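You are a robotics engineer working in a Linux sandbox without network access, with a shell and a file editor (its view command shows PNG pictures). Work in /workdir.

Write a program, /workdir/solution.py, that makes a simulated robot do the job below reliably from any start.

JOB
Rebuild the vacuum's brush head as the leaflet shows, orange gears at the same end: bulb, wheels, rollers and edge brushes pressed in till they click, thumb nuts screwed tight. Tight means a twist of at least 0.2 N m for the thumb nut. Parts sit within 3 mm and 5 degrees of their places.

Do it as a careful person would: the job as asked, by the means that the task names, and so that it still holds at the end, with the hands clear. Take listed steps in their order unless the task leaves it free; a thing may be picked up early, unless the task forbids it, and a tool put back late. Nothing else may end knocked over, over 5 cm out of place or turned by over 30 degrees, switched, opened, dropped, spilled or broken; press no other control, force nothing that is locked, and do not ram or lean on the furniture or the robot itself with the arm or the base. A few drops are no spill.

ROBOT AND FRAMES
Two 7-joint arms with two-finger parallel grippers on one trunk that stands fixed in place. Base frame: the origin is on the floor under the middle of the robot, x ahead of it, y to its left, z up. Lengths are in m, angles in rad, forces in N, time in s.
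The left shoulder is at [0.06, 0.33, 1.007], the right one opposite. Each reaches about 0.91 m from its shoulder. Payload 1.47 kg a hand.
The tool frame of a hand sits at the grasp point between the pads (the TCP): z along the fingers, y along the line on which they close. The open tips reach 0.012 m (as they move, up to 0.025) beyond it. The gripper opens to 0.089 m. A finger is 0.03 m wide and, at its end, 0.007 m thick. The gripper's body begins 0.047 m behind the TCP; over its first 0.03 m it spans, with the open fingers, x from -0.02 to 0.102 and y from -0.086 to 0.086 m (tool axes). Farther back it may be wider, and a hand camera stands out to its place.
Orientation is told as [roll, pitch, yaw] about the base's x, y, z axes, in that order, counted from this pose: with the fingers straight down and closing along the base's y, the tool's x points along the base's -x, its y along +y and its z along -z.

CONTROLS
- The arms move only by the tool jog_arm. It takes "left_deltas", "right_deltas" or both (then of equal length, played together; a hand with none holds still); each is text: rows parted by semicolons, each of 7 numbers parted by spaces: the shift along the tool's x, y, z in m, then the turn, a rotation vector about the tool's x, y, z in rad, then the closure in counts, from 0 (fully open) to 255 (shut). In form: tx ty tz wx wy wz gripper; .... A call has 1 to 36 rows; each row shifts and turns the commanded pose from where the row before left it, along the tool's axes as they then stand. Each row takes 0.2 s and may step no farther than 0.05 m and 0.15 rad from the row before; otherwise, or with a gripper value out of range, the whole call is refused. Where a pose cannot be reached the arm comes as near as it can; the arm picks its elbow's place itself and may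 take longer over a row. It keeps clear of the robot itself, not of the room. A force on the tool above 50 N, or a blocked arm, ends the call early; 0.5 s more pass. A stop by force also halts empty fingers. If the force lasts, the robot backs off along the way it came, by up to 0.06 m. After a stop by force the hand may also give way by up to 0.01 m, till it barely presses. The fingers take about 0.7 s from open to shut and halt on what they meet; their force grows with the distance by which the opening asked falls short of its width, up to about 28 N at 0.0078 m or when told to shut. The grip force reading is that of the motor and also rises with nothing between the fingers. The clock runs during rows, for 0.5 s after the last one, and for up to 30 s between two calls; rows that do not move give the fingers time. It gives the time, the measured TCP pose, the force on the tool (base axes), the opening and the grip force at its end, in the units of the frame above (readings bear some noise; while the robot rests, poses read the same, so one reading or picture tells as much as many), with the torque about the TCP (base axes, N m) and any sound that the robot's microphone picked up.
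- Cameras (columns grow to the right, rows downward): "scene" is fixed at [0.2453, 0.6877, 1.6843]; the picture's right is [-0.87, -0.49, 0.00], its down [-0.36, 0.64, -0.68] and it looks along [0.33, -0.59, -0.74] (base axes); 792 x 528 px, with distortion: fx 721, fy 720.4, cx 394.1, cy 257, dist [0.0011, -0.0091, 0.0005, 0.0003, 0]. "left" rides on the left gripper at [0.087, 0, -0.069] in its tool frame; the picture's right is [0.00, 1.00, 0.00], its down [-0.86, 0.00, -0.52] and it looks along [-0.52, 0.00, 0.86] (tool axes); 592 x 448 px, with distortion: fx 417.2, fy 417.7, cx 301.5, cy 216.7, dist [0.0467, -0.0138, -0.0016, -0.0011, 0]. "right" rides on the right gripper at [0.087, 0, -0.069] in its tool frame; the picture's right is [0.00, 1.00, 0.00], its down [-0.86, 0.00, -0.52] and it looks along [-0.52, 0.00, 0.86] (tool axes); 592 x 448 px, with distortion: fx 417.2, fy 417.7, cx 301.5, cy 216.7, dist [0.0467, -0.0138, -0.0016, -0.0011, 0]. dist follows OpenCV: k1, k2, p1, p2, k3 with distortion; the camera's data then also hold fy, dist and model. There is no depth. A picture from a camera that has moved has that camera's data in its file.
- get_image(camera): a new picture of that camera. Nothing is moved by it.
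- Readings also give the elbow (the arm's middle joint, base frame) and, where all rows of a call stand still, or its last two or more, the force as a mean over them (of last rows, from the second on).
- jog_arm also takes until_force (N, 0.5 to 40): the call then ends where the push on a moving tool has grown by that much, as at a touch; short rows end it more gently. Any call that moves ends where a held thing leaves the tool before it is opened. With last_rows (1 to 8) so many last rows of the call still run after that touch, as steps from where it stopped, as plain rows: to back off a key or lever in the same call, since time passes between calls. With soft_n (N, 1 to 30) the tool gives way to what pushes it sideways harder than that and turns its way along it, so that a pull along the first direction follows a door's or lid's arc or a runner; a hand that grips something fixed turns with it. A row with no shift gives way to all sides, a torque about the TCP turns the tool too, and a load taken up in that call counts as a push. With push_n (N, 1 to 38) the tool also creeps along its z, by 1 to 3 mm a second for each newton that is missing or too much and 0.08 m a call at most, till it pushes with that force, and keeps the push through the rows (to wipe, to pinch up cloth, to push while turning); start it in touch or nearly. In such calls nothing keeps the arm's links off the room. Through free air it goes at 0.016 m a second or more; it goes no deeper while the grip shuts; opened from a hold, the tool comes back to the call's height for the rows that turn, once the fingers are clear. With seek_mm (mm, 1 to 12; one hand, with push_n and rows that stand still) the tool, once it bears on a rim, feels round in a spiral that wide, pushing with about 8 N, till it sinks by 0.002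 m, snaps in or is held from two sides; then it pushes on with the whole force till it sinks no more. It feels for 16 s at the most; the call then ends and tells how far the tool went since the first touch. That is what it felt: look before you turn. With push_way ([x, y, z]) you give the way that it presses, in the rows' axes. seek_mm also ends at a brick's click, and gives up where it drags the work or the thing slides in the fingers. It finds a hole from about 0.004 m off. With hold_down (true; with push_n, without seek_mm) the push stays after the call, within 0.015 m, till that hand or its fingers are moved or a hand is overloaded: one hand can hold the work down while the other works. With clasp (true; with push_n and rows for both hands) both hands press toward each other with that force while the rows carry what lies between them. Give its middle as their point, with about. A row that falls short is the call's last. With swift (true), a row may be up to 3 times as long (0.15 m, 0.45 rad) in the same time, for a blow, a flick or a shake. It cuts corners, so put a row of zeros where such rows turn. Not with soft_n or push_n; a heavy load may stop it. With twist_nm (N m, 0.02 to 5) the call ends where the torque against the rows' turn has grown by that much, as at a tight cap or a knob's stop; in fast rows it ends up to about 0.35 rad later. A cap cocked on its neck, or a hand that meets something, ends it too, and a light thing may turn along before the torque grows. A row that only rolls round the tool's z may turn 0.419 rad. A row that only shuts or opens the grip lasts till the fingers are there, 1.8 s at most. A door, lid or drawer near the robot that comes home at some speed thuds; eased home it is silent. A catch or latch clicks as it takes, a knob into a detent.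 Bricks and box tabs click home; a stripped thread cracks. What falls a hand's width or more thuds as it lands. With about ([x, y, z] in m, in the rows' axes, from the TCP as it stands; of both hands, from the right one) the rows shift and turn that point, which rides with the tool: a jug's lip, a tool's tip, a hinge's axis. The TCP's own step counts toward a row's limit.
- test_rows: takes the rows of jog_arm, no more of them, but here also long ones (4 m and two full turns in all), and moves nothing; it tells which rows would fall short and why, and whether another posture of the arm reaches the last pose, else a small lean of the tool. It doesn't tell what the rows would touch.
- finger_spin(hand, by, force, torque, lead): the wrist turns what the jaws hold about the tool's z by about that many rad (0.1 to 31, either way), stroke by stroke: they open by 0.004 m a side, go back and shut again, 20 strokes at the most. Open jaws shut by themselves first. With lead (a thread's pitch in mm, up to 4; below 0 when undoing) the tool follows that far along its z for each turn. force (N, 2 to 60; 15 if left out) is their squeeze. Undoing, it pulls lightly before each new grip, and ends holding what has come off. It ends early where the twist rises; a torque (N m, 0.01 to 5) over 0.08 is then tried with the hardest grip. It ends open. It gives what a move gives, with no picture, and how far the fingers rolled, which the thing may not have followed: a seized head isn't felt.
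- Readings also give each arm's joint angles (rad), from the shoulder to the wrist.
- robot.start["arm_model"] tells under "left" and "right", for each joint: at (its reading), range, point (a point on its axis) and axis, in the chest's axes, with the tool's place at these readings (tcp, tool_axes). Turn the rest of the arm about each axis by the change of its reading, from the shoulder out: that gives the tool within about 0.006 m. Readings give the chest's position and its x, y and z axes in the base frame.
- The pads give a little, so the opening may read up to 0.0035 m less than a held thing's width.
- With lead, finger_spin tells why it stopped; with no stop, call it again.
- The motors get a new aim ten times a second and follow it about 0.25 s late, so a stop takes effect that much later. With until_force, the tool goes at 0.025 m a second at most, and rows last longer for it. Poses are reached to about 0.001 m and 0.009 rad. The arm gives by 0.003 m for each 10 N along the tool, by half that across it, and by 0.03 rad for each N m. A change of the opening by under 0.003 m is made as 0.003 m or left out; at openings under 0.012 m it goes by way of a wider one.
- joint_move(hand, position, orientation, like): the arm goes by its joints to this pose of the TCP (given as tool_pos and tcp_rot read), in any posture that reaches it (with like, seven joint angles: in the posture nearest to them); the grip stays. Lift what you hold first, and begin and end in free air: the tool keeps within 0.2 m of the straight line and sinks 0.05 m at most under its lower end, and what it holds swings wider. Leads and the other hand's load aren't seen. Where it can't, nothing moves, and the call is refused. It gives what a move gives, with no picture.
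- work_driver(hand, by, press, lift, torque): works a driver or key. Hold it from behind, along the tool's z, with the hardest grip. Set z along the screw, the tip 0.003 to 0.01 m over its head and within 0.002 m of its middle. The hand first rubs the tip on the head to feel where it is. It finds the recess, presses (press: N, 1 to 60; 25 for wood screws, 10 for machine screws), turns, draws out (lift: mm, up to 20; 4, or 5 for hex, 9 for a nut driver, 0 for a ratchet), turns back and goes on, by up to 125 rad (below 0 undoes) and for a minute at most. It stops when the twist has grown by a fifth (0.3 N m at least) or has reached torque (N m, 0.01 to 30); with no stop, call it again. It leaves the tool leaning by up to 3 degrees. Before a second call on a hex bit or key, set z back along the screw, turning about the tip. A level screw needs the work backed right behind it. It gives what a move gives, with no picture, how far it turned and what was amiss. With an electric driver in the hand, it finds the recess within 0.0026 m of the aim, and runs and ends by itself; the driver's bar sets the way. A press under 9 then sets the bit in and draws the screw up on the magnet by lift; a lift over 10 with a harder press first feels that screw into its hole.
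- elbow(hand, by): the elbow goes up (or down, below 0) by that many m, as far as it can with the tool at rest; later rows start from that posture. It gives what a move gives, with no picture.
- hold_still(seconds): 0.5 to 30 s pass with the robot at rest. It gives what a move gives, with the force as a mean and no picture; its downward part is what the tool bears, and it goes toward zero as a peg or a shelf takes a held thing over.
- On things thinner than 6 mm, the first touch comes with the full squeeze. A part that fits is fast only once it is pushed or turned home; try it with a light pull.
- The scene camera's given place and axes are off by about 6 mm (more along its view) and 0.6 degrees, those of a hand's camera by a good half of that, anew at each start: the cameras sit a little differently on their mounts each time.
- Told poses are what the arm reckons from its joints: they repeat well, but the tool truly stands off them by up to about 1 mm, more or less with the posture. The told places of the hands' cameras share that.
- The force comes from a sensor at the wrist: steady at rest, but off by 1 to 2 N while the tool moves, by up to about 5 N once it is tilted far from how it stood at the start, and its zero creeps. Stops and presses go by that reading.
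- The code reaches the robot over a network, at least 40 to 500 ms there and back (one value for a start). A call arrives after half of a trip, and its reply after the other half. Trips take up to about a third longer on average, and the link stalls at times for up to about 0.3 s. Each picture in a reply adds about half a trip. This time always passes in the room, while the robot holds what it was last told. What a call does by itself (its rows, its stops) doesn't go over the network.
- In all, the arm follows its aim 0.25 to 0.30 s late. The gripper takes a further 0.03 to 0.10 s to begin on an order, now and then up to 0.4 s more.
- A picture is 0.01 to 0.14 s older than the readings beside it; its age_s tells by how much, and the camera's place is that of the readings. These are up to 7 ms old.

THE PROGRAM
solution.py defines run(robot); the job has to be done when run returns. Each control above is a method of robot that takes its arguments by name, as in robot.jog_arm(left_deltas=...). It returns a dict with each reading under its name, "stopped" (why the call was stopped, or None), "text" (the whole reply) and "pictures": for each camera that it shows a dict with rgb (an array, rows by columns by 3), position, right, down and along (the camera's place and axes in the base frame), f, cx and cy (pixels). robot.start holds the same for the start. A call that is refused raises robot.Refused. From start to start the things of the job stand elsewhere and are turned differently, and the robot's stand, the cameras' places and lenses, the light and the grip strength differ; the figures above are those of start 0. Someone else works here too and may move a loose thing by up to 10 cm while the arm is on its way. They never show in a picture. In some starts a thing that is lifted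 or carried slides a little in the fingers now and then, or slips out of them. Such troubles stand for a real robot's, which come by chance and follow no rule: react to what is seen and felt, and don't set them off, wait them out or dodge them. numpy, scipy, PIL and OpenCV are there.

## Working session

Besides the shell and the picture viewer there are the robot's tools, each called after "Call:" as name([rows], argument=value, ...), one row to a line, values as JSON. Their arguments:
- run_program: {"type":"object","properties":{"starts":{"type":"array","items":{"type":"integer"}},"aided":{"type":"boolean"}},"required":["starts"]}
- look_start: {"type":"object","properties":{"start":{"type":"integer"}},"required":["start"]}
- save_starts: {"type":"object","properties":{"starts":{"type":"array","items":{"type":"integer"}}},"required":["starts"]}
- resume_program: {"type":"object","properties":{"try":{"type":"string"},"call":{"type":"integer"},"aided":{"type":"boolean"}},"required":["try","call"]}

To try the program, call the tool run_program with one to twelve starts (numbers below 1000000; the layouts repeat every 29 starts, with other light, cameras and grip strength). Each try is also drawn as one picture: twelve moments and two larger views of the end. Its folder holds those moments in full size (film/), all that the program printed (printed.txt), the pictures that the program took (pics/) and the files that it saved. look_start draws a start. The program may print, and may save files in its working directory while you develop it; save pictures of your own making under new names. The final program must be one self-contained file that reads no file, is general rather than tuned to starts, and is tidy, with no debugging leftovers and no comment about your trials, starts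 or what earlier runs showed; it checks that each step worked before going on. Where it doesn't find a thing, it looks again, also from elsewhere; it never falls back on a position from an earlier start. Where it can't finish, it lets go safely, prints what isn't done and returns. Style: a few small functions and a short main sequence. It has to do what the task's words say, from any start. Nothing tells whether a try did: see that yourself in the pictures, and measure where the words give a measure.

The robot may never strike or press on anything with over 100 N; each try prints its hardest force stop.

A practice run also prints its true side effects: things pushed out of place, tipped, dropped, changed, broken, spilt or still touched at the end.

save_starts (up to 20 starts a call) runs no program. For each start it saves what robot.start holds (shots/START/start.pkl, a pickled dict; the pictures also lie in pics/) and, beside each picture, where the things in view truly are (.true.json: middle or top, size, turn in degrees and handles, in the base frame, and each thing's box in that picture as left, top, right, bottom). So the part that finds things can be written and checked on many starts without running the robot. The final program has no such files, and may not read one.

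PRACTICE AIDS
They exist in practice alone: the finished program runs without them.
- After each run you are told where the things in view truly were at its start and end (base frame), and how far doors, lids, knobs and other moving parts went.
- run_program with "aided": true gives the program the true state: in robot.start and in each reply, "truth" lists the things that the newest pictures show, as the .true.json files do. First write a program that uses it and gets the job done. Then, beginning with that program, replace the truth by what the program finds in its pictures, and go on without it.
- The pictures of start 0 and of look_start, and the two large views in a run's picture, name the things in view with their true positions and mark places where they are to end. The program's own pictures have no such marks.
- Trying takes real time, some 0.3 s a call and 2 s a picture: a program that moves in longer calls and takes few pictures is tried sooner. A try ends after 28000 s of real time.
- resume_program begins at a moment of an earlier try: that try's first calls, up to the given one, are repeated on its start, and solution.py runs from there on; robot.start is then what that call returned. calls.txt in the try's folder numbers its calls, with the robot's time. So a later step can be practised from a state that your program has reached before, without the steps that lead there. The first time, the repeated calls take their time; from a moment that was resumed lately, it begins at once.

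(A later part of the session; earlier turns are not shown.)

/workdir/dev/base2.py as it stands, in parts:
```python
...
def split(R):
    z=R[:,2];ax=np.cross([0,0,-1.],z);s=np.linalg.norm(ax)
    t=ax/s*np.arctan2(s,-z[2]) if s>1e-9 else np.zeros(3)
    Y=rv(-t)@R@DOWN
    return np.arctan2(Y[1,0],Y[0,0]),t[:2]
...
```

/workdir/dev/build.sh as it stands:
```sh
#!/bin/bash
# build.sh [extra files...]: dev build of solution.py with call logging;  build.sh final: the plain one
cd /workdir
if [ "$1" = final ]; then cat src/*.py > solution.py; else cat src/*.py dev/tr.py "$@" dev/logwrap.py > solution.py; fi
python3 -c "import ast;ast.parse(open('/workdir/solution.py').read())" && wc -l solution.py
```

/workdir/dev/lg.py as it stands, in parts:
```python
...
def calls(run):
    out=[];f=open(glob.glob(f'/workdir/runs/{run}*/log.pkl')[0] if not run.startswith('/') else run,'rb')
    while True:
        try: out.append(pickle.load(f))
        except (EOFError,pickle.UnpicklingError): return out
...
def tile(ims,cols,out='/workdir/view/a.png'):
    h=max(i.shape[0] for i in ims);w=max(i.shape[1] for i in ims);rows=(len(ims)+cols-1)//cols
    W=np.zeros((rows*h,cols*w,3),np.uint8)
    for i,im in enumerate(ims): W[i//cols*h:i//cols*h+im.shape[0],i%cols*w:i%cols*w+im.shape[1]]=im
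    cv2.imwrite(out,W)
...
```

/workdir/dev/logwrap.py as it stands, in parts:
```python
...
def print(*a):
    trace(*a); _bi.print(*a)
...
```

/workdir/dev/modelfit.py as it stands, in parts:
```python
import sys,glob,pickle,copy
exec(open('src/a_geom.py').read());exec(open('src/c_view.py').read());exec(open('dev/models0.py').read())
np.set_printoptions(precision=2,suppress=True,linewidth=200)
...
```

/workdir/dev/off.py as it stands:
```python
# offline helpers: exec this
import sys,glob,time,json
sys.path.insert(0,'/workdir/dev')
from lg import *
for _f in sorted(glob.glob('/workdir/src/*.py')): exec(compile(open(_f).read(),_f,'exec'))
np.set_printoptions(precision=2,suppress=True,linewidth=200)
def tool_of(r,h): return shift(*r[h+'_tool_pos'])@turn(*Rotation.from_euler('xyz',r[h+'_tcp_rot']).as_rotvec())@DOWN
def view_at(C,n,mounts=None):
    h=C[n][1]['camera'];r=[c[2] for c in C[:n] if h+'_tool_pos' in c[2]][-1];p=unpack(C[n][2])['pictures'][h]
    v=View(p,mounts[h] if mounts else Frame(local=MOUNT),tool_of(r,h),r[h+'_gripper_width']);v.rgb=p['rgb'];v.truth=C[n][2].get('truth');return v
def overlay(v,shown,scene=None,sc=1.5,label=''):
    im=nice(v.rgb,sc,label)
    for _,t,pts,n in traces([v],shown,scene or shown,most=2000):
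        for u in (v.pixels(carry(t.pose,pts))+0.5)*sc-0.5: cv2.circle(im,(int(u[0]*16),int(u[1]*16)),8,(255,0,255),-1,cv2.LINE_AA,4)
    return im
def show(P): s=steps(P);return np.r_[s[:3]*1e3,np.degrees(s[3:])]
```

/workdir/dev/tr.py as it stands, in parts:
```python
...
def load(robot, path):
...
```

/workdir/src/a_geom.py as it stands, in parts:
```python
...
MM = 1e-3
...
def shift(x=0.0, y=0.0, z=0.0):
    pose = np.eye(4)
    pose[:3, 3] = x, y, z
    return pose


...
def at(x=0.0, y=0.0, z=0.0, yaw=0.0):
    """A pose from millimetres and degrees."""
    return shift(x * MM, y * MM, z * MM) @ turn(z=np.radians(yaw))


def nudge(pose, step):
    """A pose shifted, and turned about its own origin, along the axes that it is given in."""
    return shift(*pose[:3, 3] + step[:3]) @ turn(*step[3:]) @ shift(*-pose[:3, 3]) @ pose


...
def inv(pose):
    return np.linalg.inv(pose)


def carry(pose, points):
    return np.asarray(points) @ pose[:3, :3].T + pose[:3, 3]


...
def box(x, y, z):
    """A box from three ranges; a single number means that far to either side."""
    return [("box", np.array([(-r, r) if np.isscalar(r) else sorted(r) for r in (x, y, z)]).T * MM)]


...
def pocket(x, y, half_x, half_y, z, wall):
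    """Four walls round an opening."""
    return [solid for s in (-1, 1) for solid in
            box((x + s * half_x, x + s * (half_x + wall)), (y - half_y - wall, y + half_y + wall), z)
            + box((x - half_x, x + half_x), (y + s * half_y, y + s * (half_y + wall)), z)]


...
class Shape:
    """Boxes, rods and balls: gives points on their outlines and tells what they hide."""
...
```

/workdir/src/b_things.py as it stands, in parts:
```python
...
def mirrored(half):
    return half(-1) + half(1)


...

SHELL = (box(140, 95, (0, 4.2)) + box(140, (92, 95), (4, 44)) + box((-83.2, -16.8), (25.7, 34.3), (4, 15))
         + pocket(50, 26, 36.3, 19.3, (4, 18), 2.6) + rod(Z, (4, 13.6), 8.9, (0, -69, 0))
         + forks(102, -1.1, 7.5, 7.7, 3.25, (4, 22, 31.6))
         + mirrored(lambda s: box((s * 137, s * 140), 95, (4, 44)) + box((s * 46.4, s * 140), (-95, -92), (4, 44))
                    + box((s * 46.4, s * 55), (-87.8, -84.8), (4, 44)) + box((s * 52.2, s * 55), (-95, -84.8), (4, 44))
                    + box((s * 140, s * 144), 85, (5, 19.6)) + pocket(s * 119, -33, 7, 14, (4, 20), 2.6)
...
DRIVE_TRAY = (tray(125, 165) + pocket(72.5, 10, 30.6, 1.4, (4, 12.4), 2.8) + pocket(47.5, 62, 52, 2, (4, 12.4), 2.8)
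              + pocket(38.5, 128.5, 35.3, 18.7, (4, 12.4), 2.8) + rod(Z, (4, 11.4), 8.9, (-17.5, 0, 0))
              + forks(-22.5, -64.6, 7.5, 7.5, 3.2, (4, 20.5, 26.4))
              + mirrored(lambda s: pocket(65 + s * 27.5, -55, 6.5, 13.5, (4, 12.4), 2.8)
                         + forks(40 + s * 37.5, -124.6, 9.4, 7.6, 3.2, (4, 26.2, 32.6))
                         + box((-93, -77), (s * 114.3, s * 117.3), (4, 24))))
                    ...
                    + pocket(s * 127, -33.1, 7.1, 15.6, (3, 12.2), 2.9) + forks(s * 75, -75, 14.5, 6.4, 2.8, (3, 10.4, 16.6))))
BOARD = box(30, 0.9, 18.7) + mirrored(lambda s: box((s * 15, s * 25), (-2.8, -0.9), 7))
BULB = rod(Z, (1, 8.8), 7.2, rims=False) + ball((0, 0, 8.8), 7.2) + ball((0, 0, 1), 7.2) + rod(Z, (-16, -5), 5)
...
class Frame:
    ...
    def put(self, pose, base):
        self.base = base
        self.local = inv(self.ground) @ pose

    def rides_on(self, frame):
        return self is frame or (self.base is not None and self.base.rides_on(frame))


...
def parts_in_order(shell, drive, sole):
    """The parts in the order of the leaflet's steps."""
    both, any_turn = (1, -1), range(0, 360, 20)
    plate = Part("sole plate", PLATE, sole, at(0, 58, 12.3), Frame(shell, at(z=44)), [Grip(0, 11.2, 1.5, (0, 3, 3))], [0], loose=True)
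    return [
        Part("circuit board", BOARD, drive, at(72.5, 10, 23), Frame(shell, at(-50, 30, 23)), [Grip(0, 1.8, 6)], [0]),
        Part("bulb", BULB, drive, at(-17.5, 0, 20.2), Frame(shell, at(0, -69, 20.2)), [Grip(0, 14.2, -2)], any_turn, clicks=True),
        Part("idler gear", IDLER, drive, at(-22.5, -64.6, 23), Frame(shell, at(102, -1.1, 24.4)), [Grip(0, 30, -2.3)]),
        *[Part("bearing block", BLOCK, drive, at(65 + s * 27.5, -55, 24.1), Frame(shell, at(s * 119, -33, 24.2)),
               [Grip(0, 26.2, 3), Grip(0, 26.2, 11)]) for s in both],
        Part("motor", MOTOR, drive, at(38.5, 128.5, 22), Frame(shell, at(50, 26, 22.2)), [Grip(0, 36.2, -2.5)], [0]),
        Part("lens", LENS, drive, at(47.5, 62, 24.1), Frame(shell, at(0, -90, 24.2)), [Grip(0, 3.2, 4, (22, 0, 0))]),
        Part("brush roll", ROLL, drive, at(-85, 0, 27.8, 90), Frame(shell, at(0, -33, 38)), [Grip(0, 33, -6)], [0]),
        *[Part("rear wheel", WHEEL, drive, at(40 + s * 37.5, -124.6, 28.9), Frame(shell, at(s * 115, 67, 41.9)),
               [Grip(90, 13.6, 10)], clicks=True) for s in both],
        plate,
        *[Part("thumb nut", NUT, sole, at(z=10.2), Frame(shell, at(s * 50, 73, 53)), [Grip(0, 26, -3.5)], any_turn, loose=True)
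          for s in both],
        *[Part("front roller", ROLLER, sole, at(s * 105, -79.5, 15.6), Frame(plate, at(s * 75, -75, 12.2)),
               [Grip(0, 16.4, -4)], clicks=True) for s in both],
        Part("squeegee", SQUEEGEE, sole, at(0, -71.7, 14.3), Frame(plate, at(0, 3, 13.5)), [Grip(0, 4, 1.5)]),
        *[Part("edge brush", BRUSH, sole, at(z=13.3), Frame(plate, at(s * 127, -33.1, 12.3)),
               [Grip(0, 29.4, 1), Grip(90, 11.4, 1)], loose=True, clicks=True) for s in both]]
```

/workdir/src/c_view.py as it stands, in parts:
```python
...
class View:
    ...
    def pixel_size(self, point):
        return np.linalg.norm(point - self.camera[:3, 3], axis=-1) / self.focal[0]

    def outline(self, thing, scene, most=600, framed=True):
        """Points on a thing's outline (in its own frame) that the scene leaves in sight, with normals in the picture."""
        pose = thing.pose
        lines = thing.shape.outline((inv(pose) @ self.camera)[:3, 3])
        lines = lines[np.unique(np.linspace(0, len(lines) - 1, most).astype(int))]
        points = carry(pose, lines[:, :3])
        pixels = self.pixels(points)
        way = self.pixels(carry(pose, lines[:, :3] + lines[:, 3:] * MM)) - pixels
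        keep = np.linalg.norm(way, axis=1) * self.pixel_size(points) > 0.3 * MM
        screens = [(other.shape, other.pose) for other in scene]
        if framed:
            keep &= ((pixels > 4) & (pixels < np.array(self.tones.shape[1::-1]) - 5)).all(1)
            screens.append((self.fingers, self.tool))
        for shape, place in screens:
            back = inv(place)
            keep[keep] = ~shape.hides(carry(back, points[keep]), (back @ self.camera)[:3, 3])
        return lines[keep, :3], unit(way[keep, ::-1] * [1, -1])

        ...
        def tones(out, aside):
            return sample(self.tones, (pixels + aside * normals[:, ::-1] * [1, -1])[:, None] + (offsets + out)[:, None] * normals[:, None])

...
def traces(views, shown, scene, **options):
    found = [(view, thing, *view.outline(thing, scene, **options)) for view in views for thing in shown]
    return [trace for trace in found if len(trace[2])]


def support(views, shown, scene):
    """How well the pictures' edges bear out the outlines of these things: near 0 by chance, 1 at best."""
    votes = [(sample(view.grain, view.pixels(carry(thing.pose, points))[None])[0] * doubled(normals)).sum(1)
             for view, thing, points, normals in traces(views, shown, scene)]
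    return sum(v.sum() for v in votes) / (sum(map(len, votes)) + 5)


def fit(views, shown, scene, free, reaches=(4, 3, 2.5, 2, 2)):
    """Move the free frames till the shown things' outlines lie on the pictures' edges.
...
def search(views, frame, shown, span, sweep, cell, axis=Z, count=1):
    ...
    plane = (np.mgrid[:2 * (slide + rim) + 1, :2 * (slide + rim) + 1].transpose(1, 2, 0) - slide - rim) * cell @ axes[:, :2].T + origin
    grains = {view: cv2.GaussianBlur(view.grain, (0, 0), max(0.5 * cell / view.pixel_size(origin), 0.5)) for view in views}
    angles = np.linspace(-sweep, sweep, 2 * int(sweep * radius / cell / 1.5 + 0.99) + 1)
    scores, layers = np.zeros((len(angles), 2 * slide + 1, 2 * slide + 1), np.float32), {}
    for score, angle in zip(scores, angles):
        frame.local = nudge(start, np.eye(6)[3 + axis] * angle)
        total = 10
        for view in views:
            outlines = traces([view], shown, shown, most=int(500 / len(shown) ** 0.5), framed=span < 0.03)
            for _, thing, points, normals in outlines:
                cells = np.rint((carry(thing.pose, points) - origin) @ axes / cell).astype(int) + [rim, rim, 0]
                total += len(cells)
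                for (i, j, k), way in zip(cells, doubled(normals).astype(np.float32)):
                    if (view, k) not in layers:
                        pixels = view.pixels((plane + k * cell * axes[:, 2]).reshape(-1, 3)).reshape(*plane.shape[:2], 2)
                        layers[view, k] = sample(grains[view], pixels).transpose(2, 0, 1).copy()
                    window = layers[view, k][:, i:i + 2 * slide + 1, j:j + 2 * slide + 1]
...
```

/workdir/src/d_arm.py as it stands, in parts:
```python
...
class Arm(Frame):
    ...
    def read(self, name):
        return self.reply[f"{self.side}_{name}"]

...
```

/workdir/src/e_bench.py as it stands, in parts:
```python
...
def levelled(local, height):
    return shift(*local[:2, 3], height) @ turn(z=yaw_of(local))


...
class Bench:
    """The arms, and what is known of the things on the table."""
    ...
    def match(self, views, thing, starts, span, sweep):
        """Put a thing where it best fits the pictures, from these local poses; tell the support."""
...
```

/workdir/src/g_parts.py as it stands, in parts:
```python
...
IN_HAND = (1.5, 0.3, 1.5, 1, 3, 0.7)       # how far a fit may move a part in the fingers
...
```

View /workdir/view/a.png

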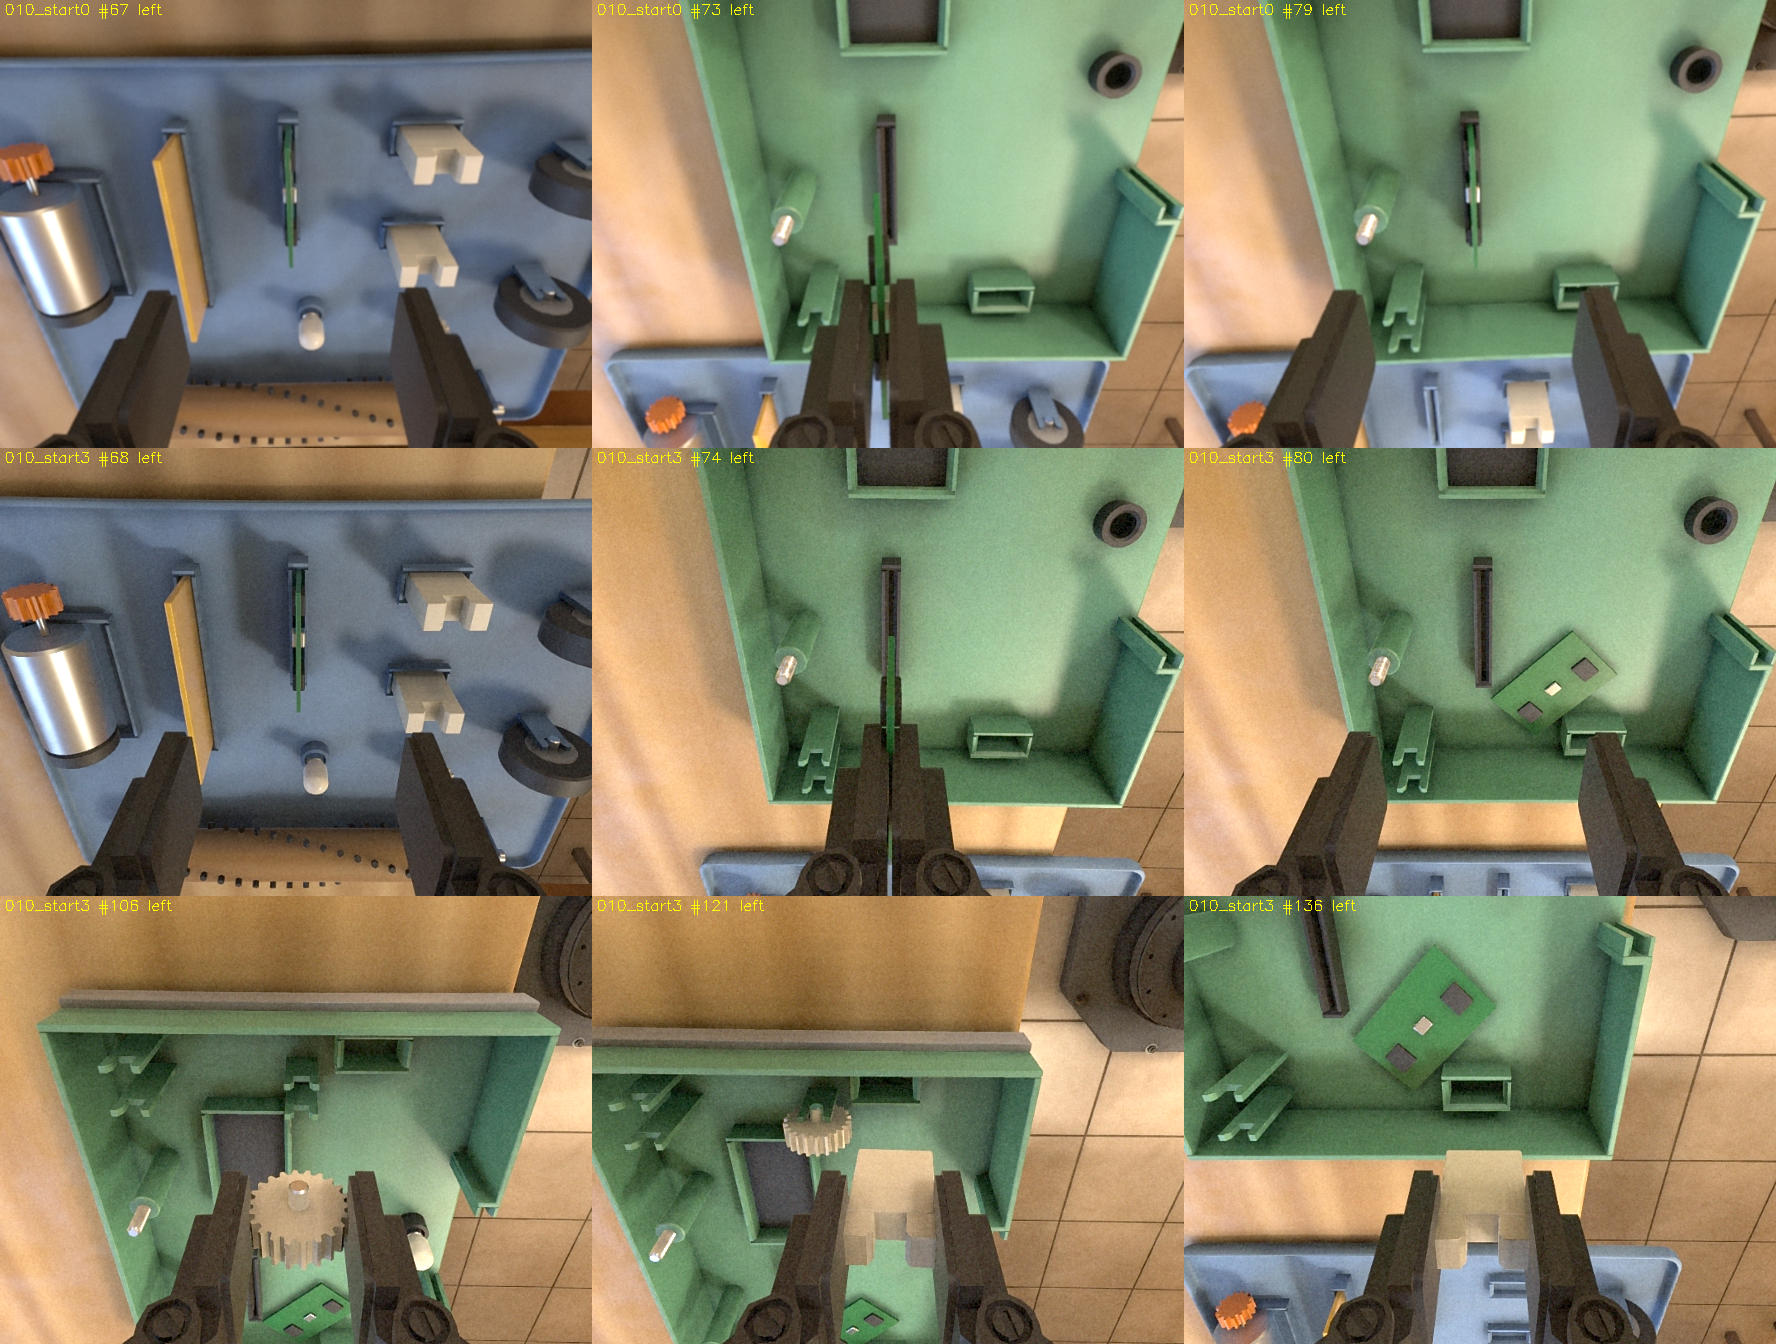

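```bash
cd /workdir && sed -n '72,80p' runs/010_start3/calls.txt | cut -c1-260; cat > dev/ex8.py <<'E'
def run(robot):
    robot.get_image(camera='left')
    robot.jog_arm(left_deltas=';'.join(['0 0 0.002 0 0 0 255']*10), until_force=5)
    robot.get_image(camera='left')
    robot.jog_arm(left_deltas='0 0 0 0 0 0 227')
    robot.get_image(camera='left')
E
dev/build.sh dev/ex8.py; python3 - <<'E'
import sys;sys.path.insert(0,'/workdir/dev')
from lg import *
C=calls('/workdir/runs/010_start3/log.pkl')
for n in 75,76,77,78: print(C[n][1])
E
```

```text
72 167.9 s jog_arm
73 170.6 s jog_arm
74 170.8 s get_image
75 172.4 s jog_arm
76 175.3 s jog_arm
77 176.8 s jog_arm
78 177.9 s jog_arm
79 179.2 s jog_arm
80 179.4 s get_image
1030 solution.py
{'left_deltas': '0.000174 0.000111 0.029376 -0.000593 -0.003058 0.005085 255;0.000265 0.000092 0.029375 -0.000608 -0.003055 0.005085 255'}
{'left_deltas': '0.000013 -0.000003 0.002000 0.000000 -0.000000 0.000000 255;0.000013 -0.000003 0.002000 0.000000 -0.000000 0.000000 255;0.000013 -0.000003 0.002000 0.000000 -0.000000 0.000000 255;0.000013 -0.000003 0.002000 0.000000 -0.000000 0.000000 255;0.000013 -0.000003 0.002000 0.000000 -0.000000 0.000000 255;0.000013 -0.000003 0.002000 0.000000 -0.000000 0.000000 255;0.000013 -0.000003 0.002000 0.000000 -0.000000 0.000000 255;0.000013 -0.000003 0.002000 0.000000 -0.000000 0.000000 255;0.000013 -0.000003 0.002000 0.000000 -0.000000 0.000000 255;0.000013 -0.000003 0.002000 0.000000 -0.000000 0.000000 255', 'until_force': 5}
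{'left_deltas': '0.000000 0.000000 0.000000 0.000000 -0.000000 -0.000000 227'}
{'left_deltas': '-0.000187 0.000075 -0.037499 -0.000000 0.000000 -0.000000 227;-0.000187 0.000075 -0.037499 0.000000 -0.000000 -0.000000 227'}
```

Call:
resume_program(try="010_start3", call=75, aided=true)

```text
start 3: the program ran to its end; ended at 178 s after 5 calls; force stops 0; side effects: bh board is still touched; picture: runs/011_start3/film.png
truly, at the start (base frame, m): brush head shell middle [0.741, 0.117, 0.78], turned -6.0 degrees; brush roll middle [0.75, 0.518, 0.778], turned 0.0 degrees; brush motor middle [0.879, 0.385, 0.772], turned -90.0 degrees; idler gear middle [0.686, 0.456, 0.773], turned -90.0 degrees; circuit board middle [0.761, 0.361, 0.773], turned -90.0 degrees; headlamp lens middle [0.813, 0.386, 0.774], turned -90.0 degrees; sole plate middle [0.798, -0.23, 0.771], turned -90.0 degrees; squeegee strip middle [0.668, -0.23, 0.764], turned -90.0 degrees; bearing block middle [0.696, 0.396, 0.774], turned -90.0 degrees; bearing block middle [0.696, 0.341, 0.774], turned -90.0 degrees; headlamp bulb middle [0.751, 0.451, 0.77], turned -90.0 degrees; rear wheel middle [0.626, 0.43, 0.779], turned -90.0 degrees; front roller middle [0.66, -0.125, 0.766], turned -90.0 degrees; edge brush middle [0.627, -0.135, 0.76], turned 159.0 degrees; thumb nut middle [0.615, -0.2, 0.76], turned -90.0 degrees; rear wheel middle [0.626, 0.355, 0.779], turned -90.0 degrees
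truly, at the end (base frame, m): brush head shell middle [0.626, 0.06, 0.78], turned -90.0 degrees; brush roll middle [0.63, 0.518, 0.778], turned 0.0 degrees; brush motor middle [0.758, 0.384, 0.772], turned -90.0 degrees; idler gear middle [0.565, 0.456, 0.773], turned -91.0 degrees; circuit board middle [0.656, 0.11, 0.773], turned -89.0 degrees; headlamp lens middle [0.692, 0.385, 0.774], turned -90.0 degrees; sole plate middle [0.728, -0.382, 0.771], turned -90.0 degrees; squeegee strip middle [0.598, -0.383, 0.764], turned -90.0 degrees; bearing block middle [0.575, 0.396, 0.774], turned -90.0 degrees; bearing block middle [0.575, 0.341, 0.774], turned -90.0 degrees; headlamp bulb middle [0.63, 0.451, 0.77], turned -90.0 degrees; rear wheel middle [0.505, 0.431, 0.779], turned -90.0 degrees; front roller middle [0.59, -0.277, 0.766], turned -90.0 degrees; edge brush middle [0.556, -0.288, 0.76], turned 167.0 degrees; thumb nut middle [0.545, -0.353, 0.76], turned -90.0 degrees; rear wheel middle [0.504, 0.356, 0.779], turned -90.0 degrees
```

```bash
cd /workdir && cat runs/011_start3/trace.txt | cut -c1-200; python3 dev/lg.py 3 1 011_start3:1,3,5
```

```text
  #1 pic left  real 2
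  #2 t176 jog_a L {'until_force': 5} [656.4, 109.6, 53.5] [0.2, -0.4, 90.1] F [-0.1, 0.4, 1.1] T [-0.11, 0.01, 0.0] w1.9 f24 q3 0.67 row 10 (left hand): FORCE; the commanded pose now lies on the row's
  #3 pic left  real 24
  #4 t177 jog_a L  [655.9, 109.5, 53.4] [0.1, -0.3, 90.0] F [0.1, 0.4, 0.5] T [-0.06, 0.0, -0.03] w9.6 f0 q3 0.67  
  #5 pic left  real 35
```

View /workdir/view/a.png

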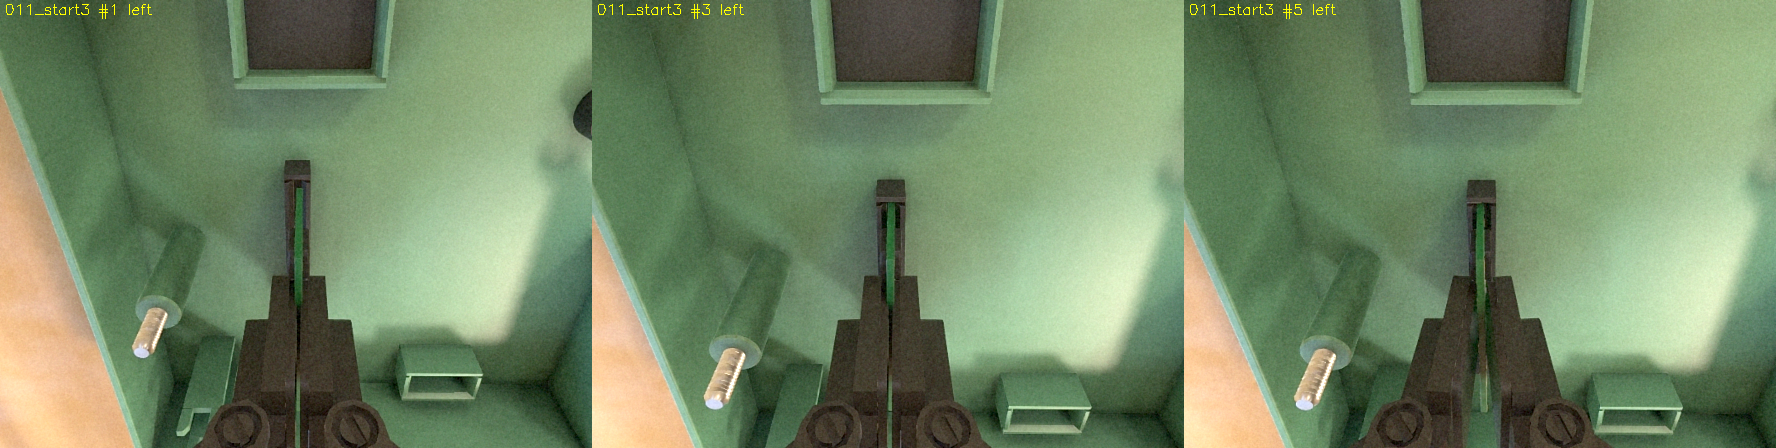

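```bash
cd /workdir && sed -n '/--- state 143/,$p' runs/010_start3/trace.txt | grep -v "pic left" | sed 's/; the commanded.*li//; s/ jog_a L//; s/T \[[^]]*\]//; s/q3 0...//' | cut -c1-170 | tail -n +19 | grep -v "w59\|w60"; python3 dev/lg.py 3 1 010_start3:151,166,180,187,195,222
```

```text
    check motor 0.64 local [50.2, 25.7, 22.3, -0.0, -0.9, 0.3] true brush motor [-0.3, -10.5, 3.8] yaw -90.0 tilt 11
--- state 158 lens
    plan_move === lens left (0, 3.2, 4, (22, 0, 0)) grasp [22.0, 0.0, 29.0, 0.0, 0.0, 0.0] open (0.0112, 0.0112)
    match drive tray span 0.012 -> 0.71 [628.4, 433.1, 0.3, -0.0, 0.0, -90.5]
    check lens 0.94 local [47.5, 62.0, 24.1, -0.2, -0.4, -0.0] true headlamp lens [0.0, -0.1, -0.5] yaw -90.0 tilt 0
  #161 t404  [687.6, 363.9, 92.9] [-0.5, -0.2, -90.5] F [0.0, 0.6, 0.7]  w11.5 f0   
  #162 t406 {'until_force': 5} [687.9, 363.8, 48.0] [-0.5, -0.3, -90.5] F [0.1, 0.4, 0.7]  w11.5 f0   
  #163 t408  [687.9, 363.8, 48.1] [-0.4, -0.3, -90.5] F [0.3, 0.5, 0.7]  w2.8 f25   
  #164 t409  [687.3, 363.6, 78.2] [-0.5, -0.2, -90.5] F [0.0, 0.4, 0.4]  w2.8 f25   
  #165 t415  [538.9, 83.7, 117.5] [0.1, -0.1, 90.2] F [0.1, 0.2, 0.7]  w2.8 f25   
    match shell span 0.012 -> 0.34 [632.6, 62.1, 0.3, 0.0, 0.0, -89.1]
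    match shell span 0.130 -> 0.22 [664.9, 176.3, 0.2, 0.0, 0.0, 1.6]
  #167 t425  [539.4, 83.9, 88.0] [-0.4, 0.3, 90.2] F [1.3, -0.6, 0.5]  w2.8 f25   
  #168 t430 {'until_force': 5} [539.2, 83.3, 47.9] [-0.3, 0.1, 90.3] F [0.0, 0.4, 1.1]  w2.8 f25  row 23 (left hand): FORCE 
  #169 t432  [539.2, 83.3, 47.9] [-0.3, 0.1, 90.3] F [0.2, 0.4, 0.6]  w10.9 f0   
  #170 t433  [539.2, 84.1, 122.8] [-0.3, 0.1, 90.3] F [0.1, 0.6, 0.7]  w10.9 f0   
    match shell span 0.012 -> 0.54 [629.8, 62.9, 0.1, -0.0, 0.0, -89.6]
    check lens 0.93 local [0.2, -90.0, 24.2, -0.3, 0.4, 179.9] true headlamp lens [-0.8, 1.0, -0.3] yaw 90.0 tilt 0
--- state 172 brush roll
    plan_move === brush roll left (0, 33, -6, (0, 0, 0)) grasp [0.0, 0.0, 18.1, 0.0, 0.0, 180.0] open (0.041, 0.038)
    match drive tray span 0.012 -> 0.66 [625.7, 433.3, -0.2, -0.0, -0.0, -91.0]
    check brush roll 0.80 local [-85.0, 0.1, 27.5, 0.3, -0.3, 90.0] true brush roll [1.7, -0.3, 0.7] yaw -1.0 tilt 11
  #175 t441  [627.0, 518.6, 89.2] [0.0, 0.1, 178.8] F [0.2, 0.5, 0.7]  w40.3 f0   
  #176 t443 {'until_force': 5} [627.6, 518.5, 44.4] [0.0, 0.1, 178.7] F [0.2, 0.4, 0.8]  w40.3 f0   
  #177 t444  [627.6, 518.5, 44.8] [0.0, 0.2, 178.8] F [0.2, 0.5, 0.8]  w35.3 f28   
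  #178 t446  [626.9, 518.2, 74.5] [0.0, 0.1, 178.7] F [0.0, 0.5, -0.5]  w35.3 f28   
  #179 t450  [596.4, 62.9, 130.8] [0.1, -0.1, 90.3] F [0.3, 0.5, -0.6]  w35.3 f28   
    match shell span 0.012 -> 0.55 [628.8, 63.6, -1.0, 0.0, -0.0, -89.8]
  #181 t452  [595.5, 63.8, 68.7] [0.0, -0.1, 90.3] F [0.3, 0.3, -0.3]  w35.3 f28   
  #182 t455 {'until_force': 5} [595.8, 63.8, 56.9] [0.1, -0.1, 90.3] F [0.5, 0.2, 0.9]  w35.3 f28  row 9 (left hand): FORCEn 
  #183 t456  [595.1, 63.3, 57.1] [0.1, -0.1, 90.3] F [0.4, 0.4, 0.9]  w37.5 f0   
  #184 t457  [594.3, 64.0, 131.0] [0.1, -0.1, 90.3] F [0.2, 0.4, 0.2]  w37.5 f0   
    match shell span 0.012 -> 0.59 [629.1, 64.0, -0.4, 0.1, 0.0, -89.2]
    check brush roll 0.71 local [0.0, -33.8, 38.2, -0.0, 0.4, -0.3] true brush roll [-0.3, 0.6, 1.2] yaw -90.0 tilt 69
--- state 186 rear wheel
    plan_move === rear wheel left (90, 13.6, 10, (0, 0, 0)) grasp [-0.0, -6.1, 34.4, 7.9, 7.9, -89.8] open (0.0216, 0.0216)
    match drive tray span 0.012 -> 0.60 [625.6, 432.3, -0.3, 0.0, -0.0, -91.3]
    check rear wheel 0.65 local [77.4, -124.9, 28.9, -0.0, -0.4, 0.3] true rear wheel [0.1, -0.8, 0.4] yaw -91.0 tilt 11
  #189 t466  [492.3, 358.0, 107.4] [0.6, 10.2, 178.8] F [0.2, 0.5, 1.1]  w21.7 f0   
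  #190 t468 {'until_force': 5} [492.8, 357.8, 61.5] [0.6, 10.2, 178.8] F [0.2, 0.5, 0.8]  w21.7 f0   
  #191 t469  [492.8, 357.8, 61.7] [0.5, 10.2, 178.8] F [0.2, 0.5, 1.2]  w13.9 f28   
  #192 t470  [492.7, 358.0, 91.5] [0.6, 10.2, 178.8] F [0.1, 0.6, 0.9]  w13.9 f0   
  #193 t474  [691.4, -49.5, 150.0] [0.1, 10.2, -179.3] F [0.8, 0.6, 1.0]  w13.9 f28   
    match shell span 0.012 -> 0.54 [627.0, 64.1, -0.8, 0.0, 0.0, -89.9]
  #195 t477  [687.5, -51.4, 109.4] [0.0, 10.2, 179.9] F [0.1, 0.6, 0.6]  w13.9 f27   
  #196 t482 {'until_force': 5} [688.7, -52.2, 77.6] [0.0, 10.2, 179.9] F [0.1, 0.7, 1.7]  w13.9 f28  row 19 (left hand): FORCE 
  #197 t487 {'push_n': 10, 'seek_mm': 4} [687.0, -52.7, 77.6] [0.3, 11.2, 179.9] F [1.1, 0.4, 1.8]  w13.9 f28  row 1 (left hand): it sank and bears again, or is held from
  #198 t488 {'until_force': 12} [687.0, -52.7, 77.6] [0.3, 11.2, 179.9] F [-2.5, 2.6, 7.7]  w13.9 f28   
  #199 t490 {'until_force': 12} [687.5, -53.0, 77.5] [0.4, 11.2, -180.0] F [-4.4, 3.9, 13.3]  w13.9 f28   
  #200 t492 {'until_force': 12} [687.8, -53.4, 77.6] [0.5, 11.3, -179.9] F [-4.5, 4.4, 18.3]  w13.9 f28   
  #201 t495  [687.9, -53.5, 76.3] [0.5, 11.3, -179.9] F [0.5, 0.4, 0.9]  w22.0 f0   
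  #202 t496  [685.8, -53.2, 136.3] [0.5, 11.3, -179.9] F [0.1, 0.7, 1.1]  w22.0 f0   
    match shell span 0.012 -> 0.44 [626.8, 61.3, -0.6, 0.0, 0.0, -90.1]
    match shell span 0.130 -> 0.22 [598.9, 32.6, -0.2, -0.0, -0.0, -91.6]
    check rear wheel -0.00 local [115.1, 67.0, 41.9, -0.0, -0.1, 0.0] true rear wheel [0.9, -2.1, 2.0] yaw -90.0 tilt 10
--- state 204 rear wheel
    plan_move === rear wheel left (90, 13.6, 10, (0, 0, 0)) grasp [0.0, 0.0, 34.9, -0.0, -0.0, -90.0] open (0.0216, 0.0216)
    match drive tray span 0.012 -> 0.55 [625.7, 433.2, 0.1, -0.0, -0.0, -91.0]
    check rear wheel 0.61 local [2.6, -124.8, 28.9, 0.0, -0.7, 0.0] true rear wheel [0.1, -0.9, -0.1] yaw -91.0 tilt 11
  #207 t513  [500.1, 433.6, 106.7] [0.7, 0.0, 178.8] F [0.2, 0.4, 0.9]  w22.0 f0   
  #208 t516 {'until_force': 5} [500.1, 432.9, 61.5] [0.7, 0.0, 178.8] F [0.4, 0.5, 0.8]  w22.0 f0   
  #209 t517  [500.0, 432.9, 61.3] [0.7, 0.0, 179.0] F [0.2, 0.5, 0.9]  w13.9 f27   
  #210 t518  [499.9, 433.0, 91.4] [0.7, 0.0, 179.0] F [0.2, 0.5, 0.2]  w13.9 f28   
  #211 t522  [692.3, 180.6, 147.2] [0.2, 0.1, -180.0] F [0.3, 0.5, 0.4]  w13.9 f28   
    match shell span 0.012 -> 0.34 [628.5, 56.6, -0.2, 0.0, -0.0, -88.1]
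    match shell span 0.130 -> 0.18 [666.6, 90.0, 0.0, -0.0, -0.0, 89.4]
  #213 t532  [692.4, 179.9, 107.5] [0.3, 0.2, -180.0] F [0.2, 0.5, 0.6]  w13.9 f28   
  #214 t533 {'until_force': 5} [691.9, 180.2, 103.8] [0.2, 0.1, -180.0] F [0.2, 0.4, 0.7]  w13.9 f29  row 5 (left hand): FORCEn 
  #215 t541 {'push_n': 10, 'seek_mm': 4} [694.5, 176.2, 74.9] [0.0, 0.2, -180.0] F [0.4, 0.4, 1.5]  w13.9 f28  row 1 (left hand): it sank and bears again, or is held from
  #216 t543 {'until_force': 12} [694.5, 176.2, 74.9] [0.0, 0.2, -180.0] F [-3.8, 1.7, 8.6]  w13.9 f28   
  #217 t544 {'until_force': 12} [696.1, 176.0, 75.1] [0.0, 0.3, 179.8] F [-4.0, 1.7, 14.3]  w13.9 f28   
  #218 t546 {'until_force': 12} [696.4, 175.9, 75.1] [0.0, 0.3, 179.8] F [-7.8, 2.8, 21.5]  w13.9 f28   
  #219 t549  [696.2, 174.5, 74.4] [0.0, 0.3, 179.8] F [0.5, 0.8, 0.9]  w22.0 f0   
  #220 t550  [694.9, 174.7, 134.7] [0.0, 0.4, 179.8] F [0.3, 0.3, 0.8]  w22.0 f0   
    match shell span 0.012 -> 0.49 [630.2, 61.3, 0.7, -0.1, -0.0, -90.0]
    check rear wheel 0.53 local [-115.1, 67.0, 41.9, -0.0, -0.1, -0.0] true rear wheel [-0.1, -0.5, 0.5] yaw -90.0 tilt 11
--- state 222 left done
```

View /workdir/view/a.png

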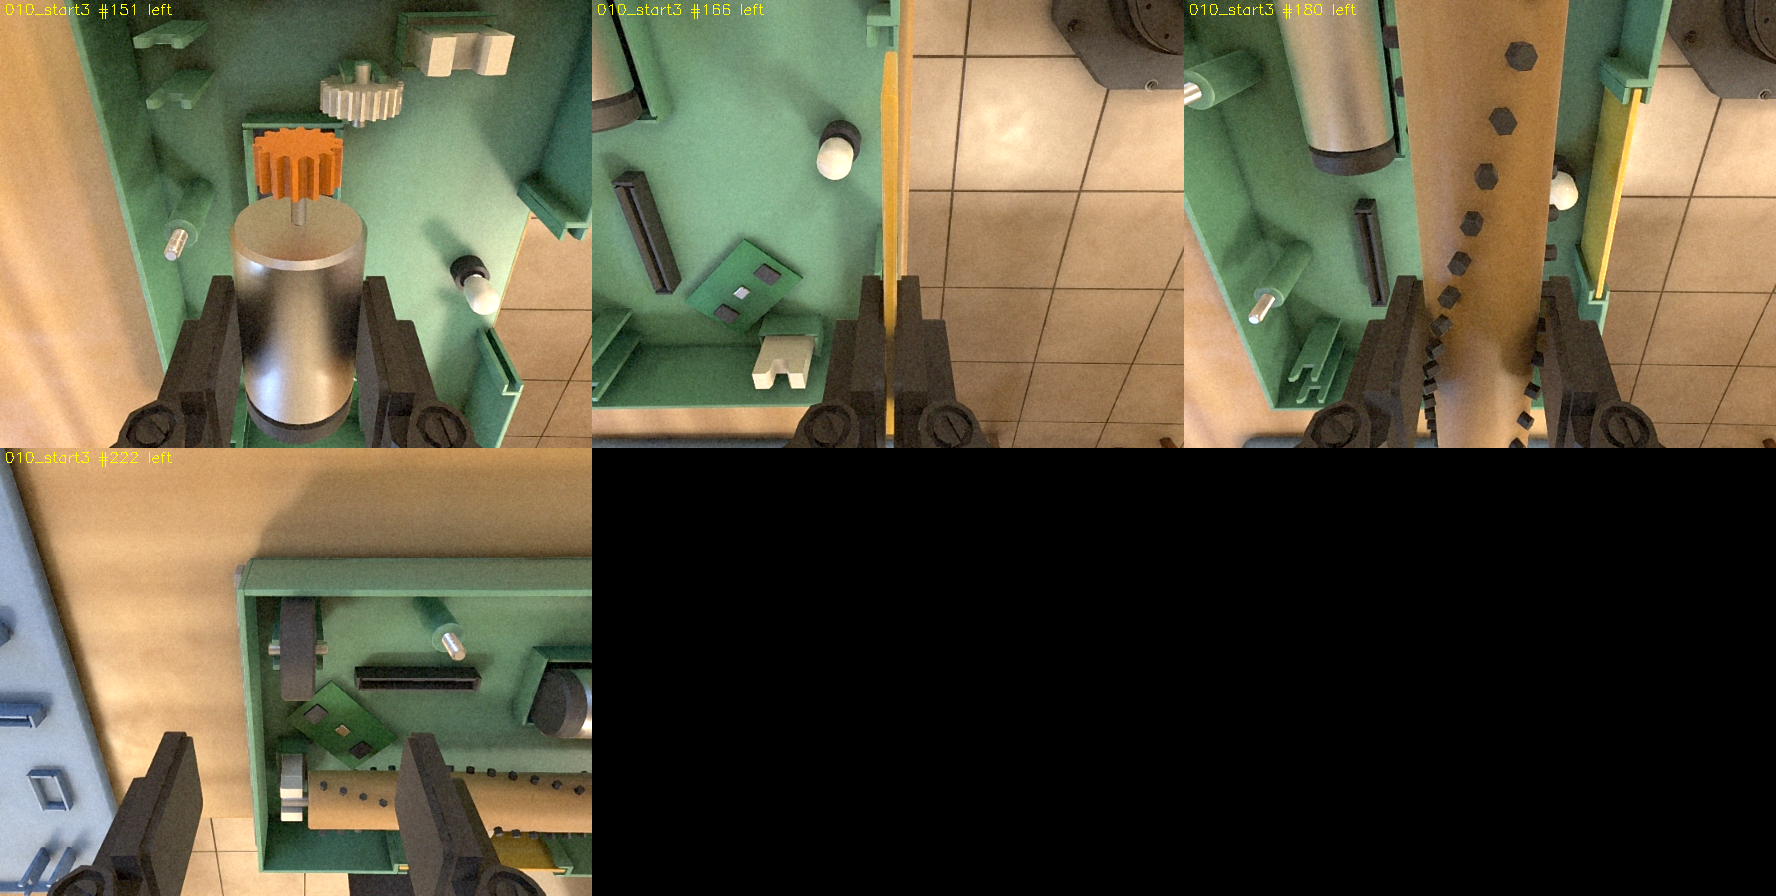

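```bash
cd /workdir && python3 - <<'E'
p='src/c_view.py';s=open(p).read()
a=s.index('    def outline(self, thing');b=s.index('        for shape, place in screens')
s=s[:a]+'''    def outline(self, thing, scene, spacing=3, framed=True):
        """Points so many pixels apart on what is in sight of a thing's outline (in its own frame), with their normals in the picture."""
        pose = thing.pose
        lines = thing.shape.outline((inv(pose) @ self.camera)[:3, 3])
        lines = lines[np.arange(0, len(lines), max(spacing * self.pixel_size(pose[:3, 3]) / thing.shape.pitch, 1)).astype(int)]
        points = carry(pose, lines[:, :3])
        pixels = self.pixels(points)
        way = self.pixels(carry(pose, lines[:, :3] + lines[:, 3:] * MM)) - pixels
        keep = np.linalg.norm(way, axis=1) * self.pixel_size(points) > 0.3 * MM
        screens = [(other.shape, other.pose) for other in scene]
        if framed:
            keep &= ((pixels > 4) & (pixels < np.array(self.tones.shape[1::-1]) - 5)).all(1)
            screens.append((self.fingers, self.tool))
'''+s[b:]
s=s.replace("outlines = traces([view], shown, shown, most=int(500 / len(shown) ** 0.5), framed=span < 0.03)",
"outlines = traces([view], shown, shown, spacing=radius / 14 / view.pixel_size(origin), framed=span < 0.03)")
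open(p,'w').write(s)
p='src/b_things.py';s=open(p).read()
s=s.replace("BOARD = box(30, 0.9, 18.7) + mirrored(lambda s: box((s * 15, s * 25), (-2.8, -0.9), 7))","BOARD = box(30, 1, 18.7) + box(3.5, 3, (-1, 5)) + mirrored(lambda s: box((s * 15, s * 25), 2.8, (-5, 6)))")
s=s.replace("at(102, -1.1, 24.4)","at(102, -1.1, 27.5)").replace("at(50, 26, 22.2)","at(50, 26, 26)").replace("at(0, -33, 38)","at(0, -33, 39)").replace("67, 41.9","67, 42.5")
s=s.replace("box((-83.2, -16.8), (25.7, 34.3), (4, 15))","pocket(-50, 30, 30.8, 1.6, (4, 15), 2.6)").replace("pocket(50, 26, 36.3, 19.3, (4, 18), 2.6)","pocket(50, 26, 36.3, 19.3, (4, 18), 2.6) + box((13.7, 86.3), (6.7, 45.3), (4, 8))")
open(p,'w').write(s)
E
sed -i 's/,most=2000//' dev/off.py
cat >> dev/off.py <<'E'
import pickle
def bench_at(run,n):
    st=pickle.load(open(f'/workdir/runs/{run}/state{n}.pkl','rb'))
    class R: start=st['start']
    b=Bench(R());F=[b.table, b.shell, *b.trays, *b.parts, *b.arms, *[a.mount for a in b.arms]]
    seats=[p.seat for p in b.parts]
    for f,(base,local,loose) in zip(F,st['frames']):
        f.base,f.local=None if base is None else F[base],local
        if loose is not None: f.loose=loose
    b.known=[F[i] for i in st['known']];b.__dict__.update(st['extra']);return b
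def states(run): return sorted(int(f.split('state')[-1][:-4]) for f in glob.glob(f'/workdir/runs/{run}/state*.pkl'))
E
cat > /tmp/t7.py <<'E'
exec(open('/workdir/dev/off.py').read())
run='010_start3';C=calls(f'/workdir/runs/{run}/log.pkl');S=states(run)
print(len(Shape(SHELL).edges),len(Shape(DRIVE_TRAY).edges))
ims=[]
for i,(a,z) in enumerate(zip(S,S[1:])):
    b=bench_at(run,a);part=b.parts[i];L=b.arms[0]
    for p in b.parts[:i]: p.local=p.seat.local
    if i: b.parts[0].put(shift(2,2,2),b.table)
    P=[n for n in range(a+1,z+1) if C[n][0]=='get_image']
    for k,n in enumerate(P):
        v=view_at(C,n,{'left':L.mount});L.local=v.tool
        tr={t['name']:t for t in v.truth[::-1]}
        g=b.trays[0] if k==0 else b.shell
        if k==1:
            close=[m for m in range(P[0],n) if C[m][1]['left_deltas' if 'left_deltas' in C[m][1] else 'camera'].endswith('255')][0]
            part.base,part.local=L,inv(tool_of(C[close][2],'left'))@part.pose
        if k==2: part.put(part.seat.pose if i else shift(2,2,2),b.shell if i else b.table)
        if k: t=tr['brush head shell'];true=at(t['centre'][0]*1e3,t['centre'][1]*1e3,0,t['yaw']);g.local=nudge(true,np.r_[.004,-.003,0,0,0,.01])
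        t0=time.time();s=b.match([v],g,[levelled(g.local,0)],.012,.06);dt=time.time()-t0
        keep=g.local
        f=b.match([v],g,[nudge(levelled(g.local,0),np.r_[.03,.04,0,0,0,.3])],.012,.06);g.local=keep
        e=''
        if k==1:
            l0=part.local;fit([v],[part],b.known,{part:IN_HAND});e='inhand %s %.2f'%((show(part.local@inv(l0))*0+np.r_[(part.local-l0)[:3,3]*1e3,show(part.local@inv(l0))[3:]]).round(1),support([v],[part],b.known))
            ims.append(overlay(v,[t for t in b.known if t.rides_on(b.shell) or t is part],b.known,sc=1.3))
        if k==2: e='seated %.2f'%support([v],[part],b.known)
        print(n,part.name,g.name,'%.2f false %.2f'%(s,f),(show(g.local)-(show(true) if k else 0)).round(1)[[0,1,2,5]],e,'%.1fs'%dt)
tile(ims[2:4]+ims[5:9],3)
E
python3 /tmp/t7.py
```

```text
4430 4986
68 circuit board drive tray 0.53 false 0.06 [630.7 433.1   0.1 -90.3]  1.0s
74 circuit board shell 0.74 false 0.06 [0.6 0.5 0.6 0.3] inhand [ 0.1  0.1 -0.2 -0.4  0.6  0.4] 0.73 0.3s
80 circuit board shell 0.74 false 0.08 [ 0.5 -0.1  0.6  0.5] seated 0.00 0.3s
82 bulb drive tray 0.61 false 0.05 [630.5 433.1   0.5 -90.3]  0.8s
88 bulb shell 0.71 false 0.09 [-0.3  0.2  0.3  0.1] inhand [-0.  -0.   0.2  0.  -0.4  0. ] 0.29 0.2s
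98 bulb shell 0.61 false 0.11 [ 1.   1.5 -0.3  1.1] seated 0.54 0.2s
100 idler gear drive tray 0.54 false 0.03 [630.3 433.9   0.2 -90.4]  0.8s
106 idler gear shell 0.56 false 0.02 [ 0.8 -0.3  0.5  0.4] inhand [-0.3 -0.1 -0.3 -0.  -0.7  0. ] 0.12 0.4s
113 idler gear shell 0.57 false 0.02 [-0.2 -0.3  0.6  0.2] seated 0.31 0.4s
115 bearing block drive tray 0.45 false 0.03 [631.5 431.6   0.4 -91.2]  0.6s
121 bearing block shell 0.54 false 0.03 [ 0.1 -0.3  0.7  0.2] inhand [-0.2 -0.1 -0.1 -0.3 -0.   0.1] 0.24 0.4s
128 bearing block shell 0.59 false 0.04 [-0.1 -0.3  0.4  0.3] seated 0.57 0.5s
130 bearing block drive tray 0.54 false 0.03 [628.3 433.2   0.5 -90.6]  0.6s
136 bearing block shell 0.74 false 0.09 [ 0.1 -0.8  0.4  0.1] inhand [-0.4 -0.   0.1  0.  -0.5  0. ] 0.47 0.3s
143 bearing block shell 0.73 false 0.03 [ 1.   0.1  0.5 -0.4] seated 0.64 0.3s
145 motor drive tray 0.60 false 0.07 [628.8 433.3   0.6 -90.6]  0.6s
151 motor shell 0.63 false 0.01 [ 1.1 -0.2  1.  -0.3] inhand [ 0.2 -0.1  0.5  0.   0.4  0.1] 0.48 0.6s
158 motor shell 0.45 false 0.04 [ 0.9 -1.1 -0.4  0.5] seated 0.50 0.5s
160 lens drive tray 0.55 false 0.09 [628.6 433.2   0.6 -90.5]  0.4s
166 lens shell 0.62 false 0.08 [ 0.7 -0.8  0.3  0.4] inhand [-0.   0.   0.1  0.1  0.1 -0.3] 0.46 0.4s
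172 lens shell 0.74 false 0.11 [0.7 0.  0.2 0.4] seated 0.92 0.4s
174 brush roll drive tray 0.62 false 0.11 [626.7 433.3   0.4 -91.1]  0.4s
180 brush roll shell 0.67 false 0.06 [ 0.1  0.3 -0.1  0.1] inhand [-0.  -0.3  0.8 -0.  -0.2 -0. ] 0.57 0.4s
186 brush roll shell 0.54 false 0.10 [-0.4 -1.2 -0.1  0.4] seated 0.70 0.5s
188 rear wheel drive tray 0.51 false 0.05 [625.9 432.5  -0.1 -91.2]  0.4s
194 rear wheel shell 0.61 false 0.04 [ 0.2  1.5 -0.3  0.3] inhand [ 0.5  0.   0.2  0.1 -0.   0.1] 0.53 0.5s
204 rear wheel shell 0.54 false 0.05 [ 0.4 -1.2 -0.1 -0.1] seated 0.34 0.6s
206 rear wheel drive tray 0.51 false 0.10 [625.8 433.4   0.1 -90.9]  0.3s
212 rear wheel shell 0.69 false 0.07 [ 0.4 -0.1  0.8 -0.1] inhand [ 0.4 -0.1 -0.3 -0.1  0.  -0.1] 0.51 0.5s
222 rear wheel shell 0.69 false 0.07 [-0.1  0.4  0.9 -0.2] seated 0.54 0.6s
```

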